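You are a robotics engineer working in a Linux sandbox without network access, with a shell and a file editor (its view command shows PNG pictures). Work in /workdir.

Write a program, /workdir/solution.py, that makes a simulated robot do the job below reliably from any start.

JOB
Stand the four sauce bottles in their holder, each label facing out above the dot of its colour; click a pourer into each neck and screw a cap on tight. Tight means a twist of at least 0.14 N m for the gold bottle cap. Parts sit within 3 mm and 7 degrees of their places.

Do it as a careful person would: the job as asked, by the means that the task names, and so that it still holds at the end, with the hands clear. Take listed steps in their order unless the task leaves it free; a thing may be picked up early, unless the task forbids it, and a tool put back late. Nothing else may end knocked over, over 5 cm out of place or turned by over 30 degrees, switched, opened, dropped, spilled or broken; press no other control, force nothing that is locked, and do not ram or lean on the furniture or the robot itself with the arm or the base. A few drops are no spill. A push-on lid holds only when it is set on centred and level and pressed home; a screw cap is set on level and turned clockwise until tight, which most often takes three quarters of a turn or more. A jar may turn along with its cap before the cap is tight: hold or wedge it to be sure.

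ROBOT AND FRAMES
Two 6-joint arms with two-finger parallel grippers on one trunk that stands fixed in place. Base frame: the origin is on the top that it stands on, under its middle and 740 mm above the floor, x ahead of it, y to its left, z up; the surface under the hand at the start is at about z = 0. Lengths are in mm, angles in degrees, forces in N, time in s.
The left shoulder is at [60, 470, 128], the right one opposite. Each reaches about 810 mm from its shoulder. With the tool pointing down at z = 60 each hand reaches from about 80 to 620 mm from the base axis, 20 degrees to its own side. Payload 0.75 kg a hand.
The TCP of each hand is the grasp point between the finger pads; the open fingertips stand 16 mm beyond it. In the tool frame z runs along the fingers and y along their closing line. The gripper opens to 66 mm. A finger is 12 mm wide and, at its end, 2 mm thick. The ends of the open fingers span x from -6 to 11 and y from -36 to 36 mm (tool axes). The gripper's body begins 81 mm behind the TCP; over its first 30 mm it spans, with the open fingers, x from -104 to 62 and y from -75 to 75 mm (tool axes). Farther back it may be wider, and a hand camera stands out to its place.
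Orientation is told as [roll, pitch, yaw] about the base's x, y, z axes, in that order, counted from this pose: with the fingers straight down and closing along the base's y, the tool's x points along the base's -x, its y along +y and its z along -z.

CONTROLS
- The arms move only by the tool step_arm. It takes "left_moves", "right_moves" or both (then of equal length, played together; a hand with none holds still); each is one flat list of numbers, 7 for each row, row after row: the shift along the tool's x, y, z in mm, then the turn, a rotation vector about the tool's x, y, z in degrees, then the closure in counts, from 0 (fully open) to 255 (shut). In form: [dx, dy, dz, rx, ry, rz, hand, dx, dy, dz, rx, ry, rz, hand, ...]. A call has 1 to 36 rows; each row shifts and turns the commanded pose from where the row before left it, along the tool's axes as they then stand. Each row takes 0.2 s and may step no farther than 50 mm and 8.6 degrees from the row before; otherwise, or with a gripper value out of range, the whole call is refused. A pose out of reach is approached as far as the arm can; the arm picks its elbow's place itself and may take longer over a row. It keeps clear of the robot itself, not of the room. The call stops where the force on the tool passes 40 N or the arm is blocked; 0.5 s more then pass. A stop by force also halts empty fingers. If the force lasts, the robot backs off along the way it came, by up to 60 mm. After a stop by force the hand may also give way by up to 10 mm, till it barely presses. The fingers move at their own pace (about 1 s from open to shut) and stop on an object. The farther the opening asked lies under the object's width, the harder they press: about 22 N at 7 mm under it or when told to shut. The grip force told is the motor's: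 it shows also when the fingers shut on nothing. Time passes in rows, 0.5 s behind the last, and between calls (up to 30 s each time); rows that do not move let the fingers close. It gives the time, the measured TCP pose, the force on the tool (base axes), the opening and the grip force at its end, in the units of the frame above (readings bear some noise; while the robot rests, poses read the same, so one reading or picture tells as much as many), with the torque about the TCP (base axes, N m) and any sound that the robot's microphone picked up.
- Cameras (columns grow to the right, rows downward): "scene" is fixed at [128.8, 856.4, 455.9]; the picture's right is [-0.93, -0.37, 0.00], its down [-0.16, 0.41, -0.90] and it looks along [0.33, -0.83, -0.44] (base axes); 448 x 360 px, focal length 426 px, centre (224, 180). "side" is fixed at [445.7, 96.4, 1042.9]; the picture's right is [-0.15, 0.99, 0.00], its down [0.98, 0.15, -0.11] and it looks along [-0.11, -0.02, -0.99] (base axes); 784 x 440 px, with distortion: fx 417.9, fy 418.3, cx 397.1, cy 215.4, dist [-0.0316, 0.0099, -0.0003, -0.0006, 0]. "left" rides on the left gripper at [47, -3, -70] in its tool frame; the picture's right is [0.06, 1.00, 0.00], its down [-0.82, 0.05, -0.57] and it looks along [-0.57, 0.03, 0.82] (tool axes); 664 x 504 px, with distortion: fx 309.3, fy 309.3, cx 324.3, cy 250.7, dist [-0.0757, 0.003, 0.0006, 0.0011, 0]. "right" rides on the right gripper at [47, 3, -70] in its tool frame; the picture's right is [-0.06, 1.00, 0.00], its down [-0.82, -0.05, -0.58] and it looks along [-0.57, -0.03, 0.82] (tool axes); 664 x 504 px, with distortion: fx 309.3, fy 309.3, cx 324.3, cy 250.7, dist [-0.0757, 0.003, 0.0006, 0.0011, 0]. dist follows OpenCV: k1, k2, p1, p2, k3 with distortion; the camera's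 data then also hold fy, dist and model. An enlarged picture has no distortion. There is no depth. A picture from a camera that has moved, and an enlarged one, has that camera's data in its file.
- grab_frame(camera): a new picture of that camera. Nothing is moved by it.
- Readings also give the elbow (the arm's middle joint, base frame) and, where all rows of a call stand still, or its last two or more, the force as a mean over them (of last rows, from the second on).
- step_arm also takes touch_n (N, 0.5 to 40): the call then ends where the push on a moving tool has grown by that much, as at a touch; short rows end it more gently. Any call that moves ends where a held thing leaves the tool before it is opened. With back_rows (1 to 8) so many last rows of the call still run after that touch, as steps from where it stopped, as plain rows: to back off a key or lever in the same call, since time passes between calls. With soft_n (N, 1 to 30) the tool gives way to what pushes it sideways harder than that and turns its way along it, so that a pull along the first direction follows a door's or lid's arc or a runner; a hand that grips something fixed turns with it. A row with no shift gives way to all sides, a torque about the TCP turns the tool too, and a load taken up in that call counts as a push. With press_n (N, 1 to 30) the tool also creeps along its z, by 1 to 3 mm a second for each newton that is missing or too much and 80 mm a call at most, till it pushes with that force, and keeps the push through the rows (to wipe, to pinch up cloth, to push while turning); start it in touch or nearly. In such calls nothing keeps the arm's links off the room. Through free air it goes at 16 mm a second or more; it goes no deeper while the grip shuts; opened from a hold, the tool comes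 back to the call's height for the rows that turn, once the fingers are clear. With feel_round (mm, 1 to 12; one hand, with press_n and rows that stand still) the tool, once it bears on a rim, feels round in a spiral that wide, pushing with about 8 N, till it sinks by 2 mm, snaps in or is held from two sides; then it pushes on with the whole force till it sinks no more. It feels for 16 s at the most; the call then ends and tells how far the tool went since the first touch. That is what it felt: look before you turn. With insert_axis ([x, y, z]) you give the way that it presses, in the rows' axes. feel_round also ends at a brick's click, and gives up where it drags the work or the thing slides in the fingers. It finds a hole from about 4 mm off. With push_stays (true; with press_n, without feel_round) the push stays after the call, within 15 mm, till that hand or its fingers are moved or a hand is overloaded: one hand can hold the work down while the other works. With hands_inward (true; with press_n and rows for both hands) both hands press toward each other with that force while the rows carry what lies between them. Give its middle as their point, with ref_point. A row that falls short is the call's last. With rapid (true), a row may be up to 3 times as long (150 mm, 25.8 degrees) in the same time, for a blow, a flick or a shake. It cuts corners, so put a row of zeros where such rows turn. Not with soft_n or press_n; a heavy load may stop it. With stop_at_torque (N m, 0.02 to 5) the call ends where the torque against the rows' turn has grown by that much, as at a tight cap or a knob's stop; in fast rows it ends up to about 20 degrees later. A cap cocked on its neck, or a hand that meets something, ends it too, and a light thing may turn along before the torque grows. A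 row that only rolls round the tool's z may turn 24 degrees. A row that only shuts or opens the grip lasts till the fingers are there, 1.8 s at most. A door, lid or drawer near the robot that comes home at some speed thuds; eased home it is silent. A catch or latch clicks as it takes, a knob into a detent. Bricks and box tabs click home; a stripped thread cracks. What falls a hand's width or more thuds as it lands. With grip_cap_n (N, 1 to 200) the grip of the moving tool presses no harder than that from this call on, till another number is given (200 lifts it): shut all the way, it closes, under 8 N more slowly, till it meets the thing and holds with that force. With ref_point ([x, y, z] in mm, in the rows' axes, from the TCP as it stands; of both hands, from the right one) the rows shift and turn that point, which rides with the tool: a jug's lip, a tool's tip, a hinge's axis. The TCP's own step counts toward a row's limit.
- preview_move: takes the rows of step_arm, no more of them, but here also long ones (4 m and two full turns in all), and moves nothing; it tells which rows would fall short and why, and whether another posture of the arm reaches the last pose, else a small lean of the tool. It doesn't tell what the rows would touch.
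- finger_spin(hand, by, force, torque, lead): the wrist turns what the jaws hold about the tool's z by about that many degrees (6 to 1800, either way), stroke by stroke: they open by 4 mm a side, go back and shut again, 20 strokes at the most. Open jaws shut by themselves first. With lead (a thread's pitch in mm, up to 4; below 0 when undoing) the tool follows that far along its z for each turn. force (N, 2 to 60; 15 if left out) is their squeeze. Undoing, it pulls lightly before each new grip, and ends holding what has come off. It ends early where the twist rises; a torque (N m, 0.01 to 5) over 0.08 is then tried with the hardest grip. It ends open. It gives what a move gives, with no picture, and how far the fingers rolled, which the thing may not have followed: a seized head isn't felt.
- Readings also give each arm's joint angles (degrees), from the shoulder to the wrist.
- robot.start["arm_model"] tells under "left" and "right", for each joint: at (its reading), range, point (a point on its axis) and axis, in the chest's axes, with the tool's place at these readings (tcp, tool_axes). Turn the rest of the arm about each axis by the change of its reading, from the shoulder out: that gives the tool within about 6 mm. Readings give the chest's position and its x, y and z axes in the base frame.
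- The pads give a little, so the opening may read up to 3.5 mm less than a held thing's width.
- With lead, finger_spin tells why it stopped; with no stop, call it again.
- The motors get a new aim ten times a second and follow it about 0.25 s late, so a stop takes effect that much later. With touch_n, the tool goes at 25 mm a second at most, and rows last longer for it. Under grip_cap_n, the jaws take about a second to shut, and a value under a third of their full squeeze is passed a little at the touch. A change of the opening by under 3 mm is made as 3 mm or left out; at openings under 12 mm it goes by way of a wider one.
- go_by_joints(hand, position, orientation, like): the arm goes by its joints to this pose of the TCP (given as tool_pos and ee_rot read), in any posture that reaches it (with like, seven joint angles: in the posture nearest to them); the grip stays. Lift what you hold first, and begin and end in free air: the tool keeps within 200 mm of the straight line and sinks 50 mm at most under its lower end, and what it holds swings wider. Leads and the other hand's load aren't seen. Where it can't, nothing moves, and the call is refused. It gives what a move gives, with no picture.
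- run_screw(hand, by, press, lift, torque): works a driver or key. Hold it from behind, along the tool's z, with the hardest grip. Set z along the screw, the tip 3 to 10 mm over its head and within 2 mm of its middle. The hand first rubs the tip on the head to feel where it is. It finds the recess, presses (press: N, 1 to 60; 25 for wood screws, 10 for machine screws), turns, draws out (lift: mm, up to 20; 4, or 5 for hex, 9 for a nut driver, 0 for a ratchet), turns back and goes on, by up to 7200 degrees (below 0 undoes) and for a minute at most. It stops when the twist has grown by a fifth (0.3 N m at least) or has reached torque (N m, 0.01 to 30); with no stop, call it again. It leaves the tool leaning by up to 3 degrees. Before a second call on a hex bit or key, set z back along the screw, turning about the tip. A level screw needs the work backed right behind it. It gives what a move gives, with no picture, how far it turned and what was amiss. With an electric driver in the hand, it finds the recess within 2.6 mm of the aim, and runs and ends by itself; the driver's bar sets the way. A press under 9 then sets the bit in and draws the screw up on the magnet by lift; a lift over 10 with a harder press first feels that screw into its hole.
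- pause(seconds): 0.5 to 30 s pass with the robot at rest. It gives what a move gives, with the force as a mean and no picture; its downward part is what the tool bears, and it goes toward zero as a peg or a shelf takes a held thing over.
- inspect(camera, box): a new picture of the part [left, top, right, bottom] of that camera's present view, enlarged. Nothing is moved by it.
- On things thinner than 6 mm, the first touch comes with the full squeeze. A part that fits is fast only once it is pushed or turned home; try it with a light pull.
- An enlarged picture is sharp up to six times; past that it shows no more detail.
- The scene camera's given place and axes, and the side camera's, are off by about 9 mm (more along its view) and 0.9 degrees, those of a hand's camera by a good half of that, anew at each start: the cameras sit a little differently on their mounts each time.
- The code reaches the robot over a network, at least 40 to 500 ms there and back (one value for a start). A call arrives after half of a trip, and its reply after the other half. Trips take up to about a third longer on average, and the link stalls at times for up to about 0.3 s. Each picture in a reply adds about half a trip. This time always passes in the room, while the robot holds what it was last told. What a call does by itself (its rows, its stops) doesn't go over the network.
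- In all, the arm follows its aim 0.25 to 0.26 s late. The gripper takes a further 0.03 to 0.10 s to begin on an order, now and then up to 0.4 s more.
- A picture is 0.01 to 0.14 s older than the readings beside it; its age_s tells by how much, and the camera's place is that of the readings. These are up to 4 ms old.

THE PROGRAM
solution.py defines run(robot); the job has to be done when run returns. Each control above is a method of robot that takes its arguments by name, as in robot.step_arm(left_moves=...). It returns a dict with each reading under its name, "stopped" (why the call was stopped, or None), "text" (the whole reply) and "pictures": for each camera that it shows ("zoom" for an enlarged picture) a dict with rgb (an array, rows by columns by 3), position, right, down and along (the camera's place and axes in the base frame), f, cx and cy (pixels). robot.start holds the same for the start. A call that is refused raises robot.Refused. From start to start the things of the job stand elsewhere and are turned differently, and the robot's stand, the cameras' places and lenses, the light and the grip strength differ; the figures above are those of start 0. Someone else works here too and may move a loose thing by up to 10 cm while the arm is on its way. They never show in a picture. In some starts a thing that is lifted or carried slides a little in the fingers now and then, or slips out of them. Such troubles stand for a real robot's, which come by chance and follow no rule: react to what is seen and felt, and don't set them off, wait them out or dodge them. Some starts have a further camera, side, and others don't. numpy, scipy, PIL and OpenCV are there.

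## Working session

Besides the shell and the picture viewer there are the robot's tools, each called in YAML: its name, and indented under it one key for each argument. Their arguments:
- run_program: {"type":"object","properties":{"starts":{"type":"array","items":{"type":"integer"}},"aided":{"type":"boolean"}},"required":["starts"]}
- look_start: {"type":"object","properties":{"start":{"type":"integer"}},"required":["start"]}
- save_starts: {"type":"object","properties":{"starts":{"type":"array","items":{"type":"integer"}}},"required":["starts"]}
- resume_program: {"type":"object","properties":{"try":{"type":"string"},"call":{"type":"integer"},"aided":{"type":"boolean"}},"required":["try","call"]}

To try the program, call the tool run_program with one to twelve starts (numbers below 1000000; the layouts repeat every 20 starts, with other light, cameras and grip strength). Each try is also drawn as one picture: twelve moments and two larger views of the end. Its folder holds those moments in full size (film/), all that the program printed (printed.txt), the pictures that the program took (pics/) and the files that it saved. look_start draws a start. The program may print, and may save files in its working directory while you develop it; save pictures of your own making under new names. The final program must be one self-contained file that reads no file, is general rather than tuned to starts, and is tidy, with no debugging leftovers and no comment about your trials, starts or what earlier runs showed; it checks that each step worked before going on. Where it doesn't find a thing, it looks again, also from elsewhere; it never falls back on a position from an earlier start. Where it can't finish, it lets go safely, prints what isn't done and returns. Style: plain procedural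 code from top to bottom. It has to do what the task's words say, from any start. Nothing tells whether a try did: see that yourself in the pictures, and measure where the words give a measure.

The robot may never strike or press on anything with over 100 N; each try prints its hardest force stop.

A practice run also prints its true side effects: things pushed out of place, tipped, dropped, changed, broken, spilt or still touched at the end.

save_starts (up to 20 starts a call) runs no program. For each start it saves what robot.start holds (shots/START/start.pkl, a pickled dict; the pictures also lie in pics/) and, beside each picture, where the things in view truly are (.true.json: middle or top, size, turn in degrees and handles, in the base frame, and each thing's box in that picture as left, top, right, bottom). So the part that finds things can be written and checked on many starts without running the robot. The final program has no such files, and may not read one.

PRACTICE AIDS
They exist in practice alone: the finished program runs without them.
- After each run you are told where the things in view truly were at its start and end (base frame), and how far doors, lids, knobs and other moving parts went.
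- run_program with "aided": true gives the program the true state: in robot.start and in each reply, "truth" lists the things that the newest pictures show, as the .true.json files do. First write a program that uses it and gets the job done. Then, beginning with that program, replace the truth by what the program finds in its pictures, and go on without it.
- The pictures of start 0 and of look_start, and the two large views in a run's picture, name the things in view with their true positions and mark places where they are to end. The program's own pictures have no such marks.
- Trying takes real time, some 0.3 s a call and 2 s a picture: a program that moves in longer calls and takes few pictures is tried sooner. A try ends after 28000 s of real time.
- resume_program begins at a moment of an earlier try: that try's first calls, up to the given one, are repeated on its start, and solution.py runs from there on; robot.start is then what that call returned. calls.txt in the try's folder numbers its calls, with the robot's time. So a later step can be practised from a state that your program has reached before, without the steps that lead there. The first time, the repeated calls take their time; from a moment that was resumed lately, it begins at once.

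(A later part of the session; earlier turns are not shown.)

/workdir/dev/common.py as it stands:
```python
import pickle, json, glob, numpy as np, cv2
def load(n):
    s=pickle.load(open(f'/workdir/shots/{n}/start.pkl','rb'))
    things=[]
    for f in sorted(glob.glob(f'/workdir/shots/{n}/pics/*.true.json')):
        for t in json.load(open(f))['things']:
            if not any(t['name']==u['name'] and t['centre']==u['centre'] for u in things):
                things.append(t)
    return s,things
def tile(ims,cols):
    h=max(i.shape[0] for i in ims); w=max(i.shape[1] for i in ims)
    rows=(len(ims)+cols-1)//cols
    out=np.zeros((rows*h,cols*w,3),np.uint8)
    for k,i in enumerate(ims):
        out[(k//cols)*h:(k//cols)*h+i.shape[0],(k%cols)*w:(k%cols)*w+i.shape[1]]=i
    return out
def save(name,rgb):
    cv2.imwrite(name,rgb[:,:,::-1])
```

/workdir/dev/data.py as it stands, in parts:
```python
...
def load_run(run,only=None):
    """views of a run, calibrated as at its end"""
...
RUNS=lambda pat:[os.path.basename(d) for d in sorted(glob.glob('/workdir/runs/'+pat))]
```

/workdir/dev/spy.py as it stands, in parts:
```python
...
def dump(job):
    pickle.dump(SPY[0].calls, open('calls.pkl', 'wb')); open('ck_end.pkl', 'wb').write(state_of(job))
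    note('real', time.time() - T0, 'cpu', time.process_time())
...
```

```bash
cd /workdir && grep -h "DROPPED\|rouble" runs/019_*/say.txt | cut -c1-150 | sort -k3,3 -s | awk '{$1="";print}' | cut -c9-140; cat > /tmp/v5.py <<'E'
exec(open('/workdir/dev/data.py').read())
out=[]
for run in RUNS('019_*'):
    C=pickle.load(open(f'/workdir/runs/{run}/calls.pkl','rb'))
    L=open(f'/workdir/runs/{run}/say.txt').read().split('\n')
    scans=[int(l.split()[0]) for l in L if 'SCAN' in l]; drops=[(int(l.split()[0]),l.split()[2]) for l in L if 'DROPPED' in l]
    job,V=load_run(run,only=range(drops[0][0],9999))
    for v in V: v.rgb=v.rgb.astype('f2')
    pickle.dump((job,V,scans,drops),open(f'/tmp/drop_{run}.pkl','wb'))
E
python3 /tmp/v5.py
```

```text
 bottle from 91.01 50.00 [ 345. -325. 0.] -> [ 338.92 -326.03 0. ] tilt 0 yaw -65.00
 bottle from 105.56 35.00 [495. 410. 0.] -> [441.92 423.97 0. ] tilt 90 yaw 157.00
 bottle from 120.47 50.00 [390. 290. 0.] -> [321.42 319.94 0. ] tilt 90 yaw 163.00
 bottle from 73.30 50.00 [255. 50. 0.] -> [256.42 52.94 0. ] tilt 0 yaw 33.00
 bottle from 121.86 50.00 [480. 410. 0.] -> [485.03 408.99 0. ] tilt 0 yaw 2.00
 bottle from 104.10 35.00 [ 435. -370. 0.] -> [ 366.03 -323.01 0. ] tilt 90 yaw -9.00
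 bottle from 123.66 35.00 [495. 410. 0.] -> [454.22 414.33 0. ] tilt 90 yaw -130.00
 bottle from 82.13 50.00 [ 345. -385. 0.] -> [ 341.22 -388.67 0. ] tilt 0 yaw -77.00
 bottle from 79.10 50.00 [ 480. -385. 0.] -> [ 479.09 -384.41 0. ] tilt 0 yaw -71.00
 bottle from 122.66 50.00 [315. 110. 0.] -> [275.09 171.59 0. ] tilt 90 yaw 122.00
 bottle from 102.93 35.00 [ 390. -145. 0.] -> [322.81 -97.49 0. ] tilt 90 yaw -89.00
 bottle from 108.25 50.00 [345. 335. 0.] -> [285.81 353.51 0. ] tilt 90 yaw -106.00
 cap from 113.23 0.00 [ 345. -400. 0.] -> [ 325.92 -518.03 -4. ] tilt 90 yaw 173.00
 cap from 76.86 25.00 [300. 305. 0.] -> [311.92 299.97 0. ] tilt 180 yaw 176.00
 cap from 109.54 25.00 [ 330. -100. 0.] -> [371.92 -57.03 0. ] tilt 180 yaw 28.00
 cap from 126.76 25.00 [ 300. -160. 0.] -> [375.92 -52.03 0. ] tilt 180 yaw 43.00
 cap from 121.38 25.00 [ 480. -355. 0.] -> [ 553.42 -344.06 0. ] tilt 180 yaw -6.00
 cap from 105.34 50.00 [ 420. -310. 0.] -> [ 312.42 -335.06 0. ] tilt 0 yaw 0.00
 cap from 121.72 25.00 [ 270. -160. 0.] -> [ 283.42 -130.06 -4. ] tilt 90 yaw 11.00
 cap from 120.71 50.00 [ 345. -220. 0.] -> [ 309.42 -191.06 0. ] tilt 180 yaw 103.00
 cap from 70.70 25.00 [ 285. -175. 0.] -> [ 349.03 -121.01 -3. ] tilt 90 yaw -51.00
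 cap from 129.80 50.00 [ 390. -400. 0.] -> [ 321.03 -419.01 0. ] tilt 180 yaw 67.00
 cap from 107.83 0.00 [240. 245. 0.] -> [202.03 205.99 0. ] tilt 180 yaw -21.00
 cap from 76.10 25.00 [ 345. -385. 0.] -> [ 427.22 -360.67 -4. ] tilt 90 yaw -75.00
 cap from 100.53 50.00 [ 330. -415. 0.] -> [ 249.22 -418.67 -3. ] tilt 90 yaw 93.00
 cap from 74.89 25.00 [ 300. -325. 0.] -> [ 345.22 -259.67 -4. ] tilt 90 yaw -33.00
 cap from 75.63 25.00 [ 405. -160. 0.] -> [ 414.22 -149.67 0. ] tilt 180 yaw -5.00
 cap from 83.70 0.00 [ 240. -160. 0.] -> [ 242.09 -161.41 0. ] tilt 0 yaw 125.00
 cap from 114.77 50.00 [ 345. -265. 0.] -> [ 269.09 -176.41 -3. ] tilt 90 yaw -121.00
 cap from 116.89 25.00 [ 330. -310. 0.] -> [ 389.09 -272.41 0. ] tilt 180 yaw -147.00
 cap from 111.29 25.00 [ 300. -310. 0.] -> [ 391.81 -253.49 -6. ] tilt 90 yaw -58.00
 cap from 88.10 0.00 [ 435. -415. 0.] -> [ 438.81 -411.49 -6. ] tilt 90 yaw 16.00
 cap from 104.50 25.00 [ 240. -250. 0.] -> [ 291.81 -202.49 0. ] tilt 180 yaw -129.00
 cap from 114.56 25.00 [ 315. -355. 0.] -> [ 378.81 -315.49 0. ] tilt 180 yaw -120.00
 pourer from 89.50 0.00 [495. 395. 0.] -> [481.92 223.97 0. ] tilt 0 yaw 14.00
 pourer from 114.64 50.00 [480. 410. 0.] -> [542.92 431.97 0. ] tilt 180 yaw 127.00
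 pourer from 120.53 0.00 [300. 305. 0.] -> [202.92 281.97 -10. ] tilt 117 yaw -61.00
 pourer from 92.98 25.00 [345. 305. 0.] -> [351.42 358.94 -8. ] tilt 117 yaw -85.00
 pourer from 80.64 50.00 [375. 290. 0.] -> [329.42 319.94 -9. ] tilt 63 yaw -48.00
 pourer from 77.84 50.00 [465. 335. 0.] -> [466.42 305.94 -8. ] tilt 63 yaw -42.00
 pourer from 95.00 0.00 [390. 290. 0.] -> [315.42 295.94 0. ] tilt 0 yaw 85.00
 pourer from 104.88 0.00 [210. 260. 0.] -> [259.03 170.99 0. ] tilt 0 yaw -166.00
 pourer from 119.30 50.00 [225. 260. 0.] -> [186.03 293.99 -8. ] tilt 117 yaw -121.00
 pourer from 116.05 25.00 [465. 245. 0.] -> [446.03 309.99 -9. ] tilt 117 yaw -27.00
 pourer from 75.08 25.00 [270. 185. 0.] -> [295.22 298.33 0. ] tilt 0 yaw -70.00
 pourer from 113.54 0.00 [345. 395. 0.] -> [247.22 358.33 0. ] tilt 0 yaw 90.00
 pourer from 110.80 50.00 [345. 410. 0.] -> [299.22 429.33 -9. ] tilt 63 yaw -91.00
 pourer from 126.66 50.00 [360. 395. 0.] -> [388.09 384.59 -7. ] tilt 117 yaw 143.00
 pourer from 117.53 50.00 [465. 305. 0.] -> [476.09 308.59 0. ] tilt 0 yaw -180.00
 pourer from 114.65 0.00 [300. 215. 0.] -> [340.09 258.59 -6. ] tilt 117 yaw 136.00
 pourer from 119.23 0.00 [360. 395. 0.] -> [441.81 319.51 0. ] tilt 0 yaw 42.00
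 pourer from 125.04 50.00 [360. 380. 0.] -> [249.81 364.51 0. ] tilt 0 yaw 27.00
 pourer from 87.44 25.00 [375. 410. 0.] -> [358.81 437.51 -9. ] tilt 117 yaw 51.00
 pourer from 96.33 25.00 [435. 215. 0.] -> [394.81 241.51 -7. ] tilt 63 yaw 135.00
 the fingers missed a pourer
 the left arm was stopped: stopped in row 7 (left hand): the held thing left the tool; the commanded pose is now the measured one
```

```bash
cd /workdir && ls && wc -l src/*.py && cat mk.sh && cat src/a_base.py src/b_pic.py
```

```text
dev
mk.sh
pics
runs
shots
solution.py
src
start0
view
  141 src/a_base.py
  296 src/b_pic.py
  360 src/c_move.py
  159 src/d1_fit.py
  148 src/d2_see.py
  174 src/e_plan.py
  485 src/f_job.py
 1763 total
#!/bin/bash
# mk.sh [plain|--ck file]
cd /workdir
if [ "$1" = plain ]; then python3 dev/build.py src/*.py; else python3 dev/build.py src/*.py dev/spy.py dev/watch.py "$@"; fi
"""Stand four sauce bottles in their holder, click a pourer into each neck and screw a cap on.

Lengths are in mm and angles in radians. A pose is a position and a rotation matrix.
"""
from itertools import permutations, product
from types import SimpleNamespace as Record

import cv2
import numpy as np
from scipy.optimize import least_squares
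from scipy.spatial.transform import Rotation

DEG = np.pi / 180
UP = np.array([0., 0., 1.])


class Trouble(Exception):
    """A step did not work out."""


class Lost(Trouble):
    """A thing is no longer where it was last seen."""


# ---------------------------------------------------------------- geometry

def about_z(angle):
    c, s = np.cos(angle), np.sin(angle)
    return np.array([[c, -s, 0], [s, c, 0], [0, 0, 1]])


def about_y(angle):
    c, s = np.cos(angle), np.sin(angle)
    return np.array([[c, 0, s], [0, 1, 0], [-s, 0, c]])


def turn(vector):
    return cv2.Rodrigues(np.array(vector, float))[0]


def turn_vector(R):
    return Rotation.from_matrix(R).as_rotvec()


def unit(vector):
    return vector / np.maximum(np.linalg.norm(vector, axis=-1, keepdims=True), 1e-9)


def swing(start, end):
    """The smallest rotation that takes one direction into another."""
    axis = np.cross(start, end)
    return turn(unit(axis) * np.arctan2(np.linalg.norm(axis), start @ end))


def wrap(angle, period=2 * np.pi):
    return (angle + period / 2) % period - period / 2


def heading(angle):
    return np.array([np.cos(angle), np.sin(angle), 0.])


def bearing(vector):
    return np.arctan2(vector[1], vector[0])


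def apart(a, b):
    """Distance seen from above."""
    return np.hypot(a[0] - b[0], a[1] - b[1])


def downward(yaw, lean=0.):
    """Tool axes: fingers down, camera side toward yaw, leaning about the closing line."""
    return about_z(yaw) @ about_y(lean) @ np.diag([1., -1., -1.])


# ---------------------------------------------------------------- arm model

UPPER_ARM = np.array([59.55, 0., 300.])
FOREARM = 300.
WRIST_TO_TCP = 199.8
STRAIGHT = np.arctan2(UPPER_ARM[0], UPPER_ARM[2])
JOINT_LOW = np.array([-74.5, -95, 31, -120, 20, -168]) * DEG
JOINT_HIGH = np.array([74.5, 66, 165, 120, 122, 168]) * DEG
READ_AXES = np.diag([-1., 1., -1.])


def forward(arm, q):
    """Tool pose for waist, shoulder, elbow, forearm roll, wrist pitch and wrist roll."""
    upper = about_z(q[0]) @ about_y(q[1])
    fore = upper @ about_y(q[2])
    R = fore @ about_z(q[3]) @ about_y(q[4]) @ about_z(q[5])
    return arm.shoulder + upper @ UPPER_ARM + fore[:, 2] * FOREARM + R[:, 2] * WRIST_TO_TCP, R


def inverse(arm, p, R):
    """Joint angles for a tool pose; the elbow is straight where the pose is too far."""
    wrist = p - R[:, 2] * WRIST_TO_TCP - arm.shoulder
    upper = np.linalg.norm(UPPER_ARM)
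    bend = np.arccos(np.clip((wrist @ wrist - upper ** 2 - FOREARM ** 2) / (2 * upper * FOREARM), -1, 1))
    lift = (np.arctan2(np.hypot(wrist[0], wrist[1]), wrist[2]) - STRAIGHT
            - np.arctan2(FOREARM * np.sin(bend), upper + FOREARM * np.cos(bend)))
    rest = (about_z(bearing(wrist)) @ about_y(lift + bend + STRAIGHT)).T @ R
    return np.array([bearing(wrist), lift, bend + STRAIGHT, np.arctan2(rest[1, 2], rest[0, 2]),
                     np.arccos(np.clip(rest[2, 2], -1, 1)), np.arctan2(rest[2, 1], -rest[2, 0])])


def tool_pose(arm, q=None):
    """The true pose of the tool, now or at the readings q."""
    p, R = forward(arm, (arm.q if q is None else q) + arm.joint_errors)
    return p + arm.foot_error, R


def joints_for(arm, p, R):
    """The readings at which the tool truly has this pose, or None if it is out of reach."""
    q = inverse(arm, p - arm.foot_error, R) - arm.joint_errors
    return q if (q > JOINT_LOW).all() and (q < JOINT_HIGH).all() else None


def read_pose(reply, name):
    R = Rotation.from_euler('xyz', reply[name + '_ee_rot'], degrees=True).as_matrix() @ READ_AXES
    return np.array(reply[name + '_tool_pos'], float), R


def make_arm(robot, name, side):
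    arm = Record(robot=robot, name=name, shoulder=np.array([60., 470. * side, 128.]), side=side,
                 joint_errors=np.zeros(6), foot_error=np.zeros(3), command=None, extra_lag=np.zeros((2, 6)),
                 opening=66., load=None, held_width=0., table=None, failed=[])
    take_readings(arm, robot.start)
    p, R = read_pose(robot.start, name)
    picture = robot.start['pictures'][name]
    arm.given_mount = R.T @ (picture['position'] - p), R.T @ camera_axes(picture)
    arm.mount = arm.given_mount
    return arm


def take_readings(arm, reply):
    arm.q = inverse(arm, *read_pose(reply, arm.name))
    arm.width = reply[arm.name + '_grip_width']
    return reply


# ---------------------------------------------------------------- pictures

def camera_axes(picture):
    u, _, vt = np.linalg.svd(np.column_stack([picture['right'], picture['down'], picture['along']]))
    return u @ vt


def make_view(arm, picture):
    """A hand camera's picture, with colours relative to the table's."""
    view = Record(arm=arm, q=arm.q.copy(), f=np.array([picture['f'], picture.get('fy', picture['f'])]),
                  centre=np.array([picture['cx'], picture['cy']]) - .5,
                  dist=np.array(picture.get('dist', np.zeros(5)), float))
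    rgb = cv2.GaussianBlur(picture['rgb'].astype('f4'), (0, 0), .7) + 8
    red, blue = tints(rgb)
    if arm.table is None:
        green = (red < -.06) & (blue < -.05) & (blue > -.45) & (rgb[..., 1] > 45)
        arm.table = np.array([np.median(red[green]), 0, np.median(blue[green])], 'f4')
    table = np.hypot(red - arm.table[0], blue - arm.table[2]) < .08
    level = np.median(rgb[..., 1][table]) if table.mean() > .02 else np.median(rgb[..., 1])
    view.rgb = rgb / (level * np.exp(arm.table))
    place_view(view)
    return view


def place_view(view):
    p, R = tool_pose(view.arm, view.q)
    view.p, view.R = p + R @ view.arm.mount[0], R @ view.arm.mount[1]


def tints(rgb):
    return np.log(rgb[..., 0] / rgb[..., 1]), np.log(rgb[..., 2] / rgb[..., 1])


def to_pixels(view, local):
    """Pixels of points that are given in the camera's axes."""
    depth = np.maximum(local[..., 2], 1e-3)
    x, y = local[..., 0] / depth, local[..., 1] / depth
    r2 = np.minimum(x * x + y * y, 4)
    k1, k2, p1, p2, k3 = view.dist
    radial = 1 + r2 * (k1 + r2 * (k2 + r2 * k3))
    bent = [x * radial + 2 * p1 * x * y + p2 * (r2 + 2 * x * x), y * radial + p1 * (r2 + 2 * y * y) + 2 * p2 * x * y]
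    return np.stack(bent, -1) * view.f + view.centre


def project(view, points):
    return to_pixels(view, (points - view.p) @ view.R)


def sample(image, pixels):
    """The image at a two-dimensional array of pixels; NaN outside."""
    return cv2.remap(image, np.clip(pixels, -9, 9999).astype('f4'), None, cv2.INTER_LINEAR,
                     borderMode=cv2.BORDER_CONSTANT, borderValue=(np.nan,) * 3)


def is_table(rgb):
    return (np.hypot(*tints(rgb)) < .13) & (rgb[..., 1] > .4) & (rgb[..., 1] < 1.5)


def is_wood(rgb):
    red, blue = tints(rgb)
    return (red > .22) & (red < .95) & (blue > -.7) & (blue < 0) & (rgb[..., 1] > .2)


def is_white(rgb):
    red, blue = tints(rgb)
    return (red > .05) & (red < .5) & (blue > .03) & (blue < .5) & (rgb[..., 1] > 1.1)


def is_gold(rgb):
    red, blue = tints(rgb)
    return (red > .05) & (blue < -.3)


def is_anything(rgb):
    return rgb[..., 1] > 0


def is_dark(rgb):
    return rgb[..., 1] < .8


def redder(inner, outer):
    return inner[..., 0] - inner[..., 1] - outer[..., 0] + outer[..., 1]


def brighter(inner, outer):
    return inner[..., 1] - outer[..., 1]


def darker(inner, outer):
    return outer[..., 1] - inner[..., 1]


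# ---------------------------------------------------------------- fitting outlines

def line(start, end, count, look):
    """Outline points along a line; seen from the camera, the inside lies on its left."""
    start, end = np.array(start, float), np.array(end, float)
    points = start + np.outer(.06 + .88 * (np.arange(count) + .5) / count, end - start)
    return points, np.tile(unit(end - start), (count, 1)), look


def edge_frames(view, points, tangents):
    pixels = project(view, points)
    along = unit(project(view, points + tangents) - pixels)
    return pixels, along, np.column_stack([-along[:, 1], along[:, 0]])


def find_edges(view, points, tangents, look, width):
    """Seek an edge within width pixels of each point; gives its pixel (NaN if none) and normal.

    look holds a measure of the contrast across the edge and a test for either side.
    """
    contrast, inside, outside = look
    pixels, along, normal = edge_frames(view, points, tangents)
    steps = np.arange(-width - 2, width + 2.1, .5)
    across = pixels[:, None] + normal[:, None] * steps[:, None]
    profile = sum(sample(view.rgb, across + along[:, None] * k) for k in (-1, 0, 1)) / 3
    fall = contrast(profile[:, 2:-4], profile[:, 4:-2])
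    before, here, after = fall[:, :-2], fall[:, 1:-1], fall[:, 2:]
    good = (here >= before) & (here >= after) & (here > .04) & inside(profile[:, :-8]) & outside(profile[:, 8:])
    pick = np.arange(len(points)), np.where(good, here, 0).argmax(1)
    shift = steps[4:-4][pick[1]] + .25 * (before - after)[pick] / ((before - 2 * here + after)[pick] - 1e-9)
    return pixels + normal * np.where(good[pick], shift, np.nan)[:, None], normal


def fit_outline(view, outline, p, R, spread, widths):
    """Move a model from the pose p, R until its outline lies on the view's edges.

    spread tells how far it may shift and turn along its own axes. Gives None if too little is seen.
    """
    x, prior = np.zeros(6), np.diag(1 / np.maximum(spread, 1e-5) ** 2)
    for width in widths:
        at, axes = p + R @ x[:3], R @ turn(x[3:])
        parts = [part for part in outline(axes.T @ (view.p - at)) if len(part[0])]
        found = [find_edges(view, at + a @ axes.T, t @ axes.T, look, width) for a, t, look in parts]
        points, pixels, normal = (np.vstack(items) for items in (list(zip(*parts))[0], *zip(*found)))
        seen = np.isfinite(pixels[:, 0])
        if seen.sum() < 8:
            return None
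        points, pixels, normal = points[seen], pixels[seen], normal[seen]

        def misses(x):
            return ((project(view, p + (x[:3] + points @ turn(x[3:]).T) @ R.T) - pixels) * normal).sum(1)

        for _ in range(4):
            miss = misses(x)
            slope = np.array([misses(x + step) - miss for step in np.eye(6) * 1e-4]).T * 1e4
            weighted = slope.T * 4 / (1 + (6 * miss / width) ** 2)
            x = x - np.linalg.solve(weighted @ slope + prior, weighted @ miss + prior @ x)
    close = abs(misses(x)) < .35 * widths[-1]
    return Record(p=p + R @ x[:3], R=R @ turn(x[3:]), view=view, count=close.sum(), share=close.sum() / len(seen),
                  points=points[close], pixels=pixels[close], normal=normal[close])


HOLDER_HALF = np.array([155., 37.])
HOLDER_TOP = 32.
POCKETS = (-111., -37., 37., 111.)
POCKET_HALF = 22.3
POCKET_FLOOR = 10.


def sides(half_x, half_y, x=0.):
    """The sides of a rectangle, counterclockwise: start, end and outward direction."""
    corners = np.array([[x - half_x, -half_y, 0], [x + half_x, -half_y, 0], [x + half_x, half_y, 0], [x - half_x, half_y, 0]])
    return [(a, b, np.cross(unit(b - a), UP)) for a, b in zip(corners, np.roll(corners, -1, 0))]


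def holder_outline(eye):
    rim, crease, parts = (redder, is_wood, is_table), (brighter, is_wood, is_wood), []
    for a, b, out in sides(*HOLDER_HALF):
        count, facing = int(np.linalg.norm(b - a) / 5), (eye - a) @ out / eye[2]
        parts.append(line(a + UP * HOLDER_TOP * (facing < 0), b + UP * HOLDER_TOP * (facing < 0), count, rim))
        if facing > .15:
            parts.append(line(a + UP * HOLDER_TOP, b + UP * HOLDER_TOP, count, crease))
    for x in POCKETS:
        for a, b, out in sides(POCKET_HALF, POCKET_HALF, x):
            facing = (a - eye) @ out / eye[2]
            if .18 < facing < 1.5:
                parts.append(line(b + UP * 30, a + UP * 30, 8, crease))
                points, tangents, _ = line(a + UP * POCKET_FLOOR, b + UP * POCKET_FLOOR, 8, crease)
                mouth = points + (eye - points) * 22 / eye[2]
                open_to_view = abs((mouth - (a + b) / 2) @ tangents[0]) < POCKET_HALF - 3
                parts.append((points[open_to_view], tangents[open_to_view], crease))
    return parts


def finger_outline(eye):
    """The edges of the open fingertips in the tool's axes."""
    look, parts = (darker, is_dark, is_anything), []
    for s in (-1, 1):
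        near, far, outer = np.array([8., 33.2 * s, 16]), np.array([-1.7, 33.2 * s, 16]), np.array([8., 35.1 * s, 16])
        rise_far, rise_outer = np.array([-.29, .06 * s, -1]), np.array([.27, .2 * s, -1])
        for a, b in ((outer + 16 * rise_outer, outer + 3 * rise_outer), (near + [-1.5, 0, 0], far + [1.5, 0, 0]),
                     (far + 4 * rise_far, far + 30 * rise_far)):
            parts.append(line(*(a, b)[::s], 9, look))
    return parts


# ---------------------------------------------------------------- maps of the table

CELL = 3.
GRID = np.stack([*np.meshgrid(np.arange(-30, 790, CELL), np.arange(-640, 640, CELL), indexing='ij')], -1)
GRID = np.dstack([GRID, np.zeros(GRID.shape[:2])])


def from_above(view, height, grid=GRID):
    """The view laid onto the level plane at this height, one pixel to a cell of the grid."""
    return sample(view.rgb, project(view, grid + UP * height))


def stencil(size, cell, yaw=0.):
    """The coordinates of the cells round a middle one, along turned axes."""
    x, y = (np.indices((2 * size + 1,) * 2) - size) * cell
    return x * np.cos(yaw) + y * np.sin(yaw), y * np.cos(yaw) - x * np.sin(yaw)


def stands_out(plan, inner, outer):
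    """For each cell, the plan's mean under one stencil less its mean under the rest of another."""
    kernel = inner / inner.sum() - (outer & ~inner) / max((outer & ~inner).sum(), 1)
    return cv2.filter2D(plan.astype('f4'), -1, kernel.astype('f4'), borderType=cv2.BORDER_CONSTANT)


def votes(views, height, test, grid=GRID):
    """For each cell at this height, the share of the views in which it passes a colour test."""
    plans = np.array([from_above(view, height, grid) for view in views])
    return test(plans).sum(0) / np.maximum(np.isfinite(plans[..., 1]).sum(0), 1)


def spot_holder(views, doubt=1., least=90):
    """Seek a wooden bar with table all round; gives its fit in each view that shows at least so many edge points.

    doubt scales how far the views may err in height and tilt.
    """
    grid, best = GRID[::2, ::2], (.8 if len(views) == 1 else .5, None, None)
    wood = votes(views, HOLDER_TOP - 8, is_wood, grid) - votes(views, HOLDER_TOP - 8, is_table, grid)
    for yaw in np.arange(0, 180, 5) * DEG:
        x, y = stencil(32, 2 * CELL, yaw)
        score = stands_out(wood, *((abs(x) < HOLDER_HALF[0] + rim) & (abs(y) < HOLDER_HALF[1] + rim) for rim in (0, 24)))
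        if score.max() > best[0]:
            best = score.max(), grid.reshape(-1, 3)[score.argmax()], yaw
    if best[1] is None:
        return []
    spread = [30, 30, 20 * doubt, .1 * doubt, .1 * doubt, .1]
    fits = [fit_outline(view, holder_outline, best[1], about_z(best[2]), spread, (12, 8, 6, 4, 3, 2, 2)) for view in views]
    return [fit for fit in fits if fit and fit.count > least and fit.share > least / 260]


# ---------------------------------------------------------------- calibration

def spot_fingers(arm, views):
    """The fingertips' edges in a blend of views, where they alone never show the table's green."""
    blend, green = Record(**vars(views[0])), np.exp(arm.table) * [-.5, 1, -.5]
    shade = np.percentile([np.clip(view.rgb @ green / green.sum(), 0, 1.2) for view in views], 70, axis=0)
    blend.rgb = np.dstack([shade] * 3).astype('f4')
    blend.p, blend.R = arm.given_mount
    points, tangents = (np.vstack(items) for items in list(zip(*finger_outline(None)))[:2])
    inward = unit(np.cross(unit(blend.p - points), tangents))
    shifts = np.array(list(product(np.arange(-21, 22, 1.5), np.arange(-15, 16, 1.5), np.arange(-18, 19, 3.))))
    inside, outside = (sample(blend.rgb, project(blend, shifts[:, None] + points + inward * s)) for s in (1.2, -1.2))
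    shift = shifts[np.nansum((outside - inside)[..., 1], 1).argmax()]
    fit = fit_outline(blend, finger_outline, shift, np.eye(3), [5, 5, 8, .01, .01, .01], (8, 6, 4, 3, 2))
    return fit if fit and fit.share > .7 else None


def adjust_arms(arms, fits, fingers):
    """Find the joint and camera errors that bring all fits of the holder into one pose.

    Gives the holder's place and yaw.
    """
    yaw = bearing(max(fits, key=lambda fit: fit.count).R[:, 0])
    place = np.median([fit.p for fit in fits], 0)
    flips = [about_z(np.pi * (fit.R[:, 0] @ heading(yaw) < 0)) for fit in fits]
    spread = np.r_[np.array([1.5, .6, .6, 4, 3, 4, .5, .5, .5]) * DEG, 7, 7, 7, 4, 4, 3]

    def misses(x):
        for arm, own in zip(arms, x[3:].reshape(2, -1) * spread):
            arm.joint_errors, arm.foot_error = own[:6], own[12:]
            arm.mount = arm.given_mount[0] + own[9:12], turn(own[6:9]) @ arm.given_mount[1]
        at, axes, result = np.r_[place[:2] + x[:2] * 50, 0], about_z(yaw + x[2] * .1), []
        for fit, flip in zip(fits, flips):
            place_view(fit.view)
            result.append(((project(fit.view, at + fit.points[::3] @ (axes @ flip).T) - fit.pixels[::3]) * fit.normal[::3]).sum(1))
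        for arm, fit in zip(arms, fingers):
            if fit:
                fit.view.p, fit.view.R = arm.mount
                result.append(((project(fit.view, fit.points) - fit.pixels) * fit.normal).sum(1))
        return result

    x = np.zeros(3 + 2 * len(spread))
    for loss in ('soft_l1', 'cauchy'):
        x = least_squares(lambda x: np.concatenate(misses(x) + [x * .7]), x, loss=loss, f_scale=1.5, max_nfev=25).x
    misses(x)
    return np.r_[place[:2] + x[:2] * 50, 0], yaw + x[2] * .1
```

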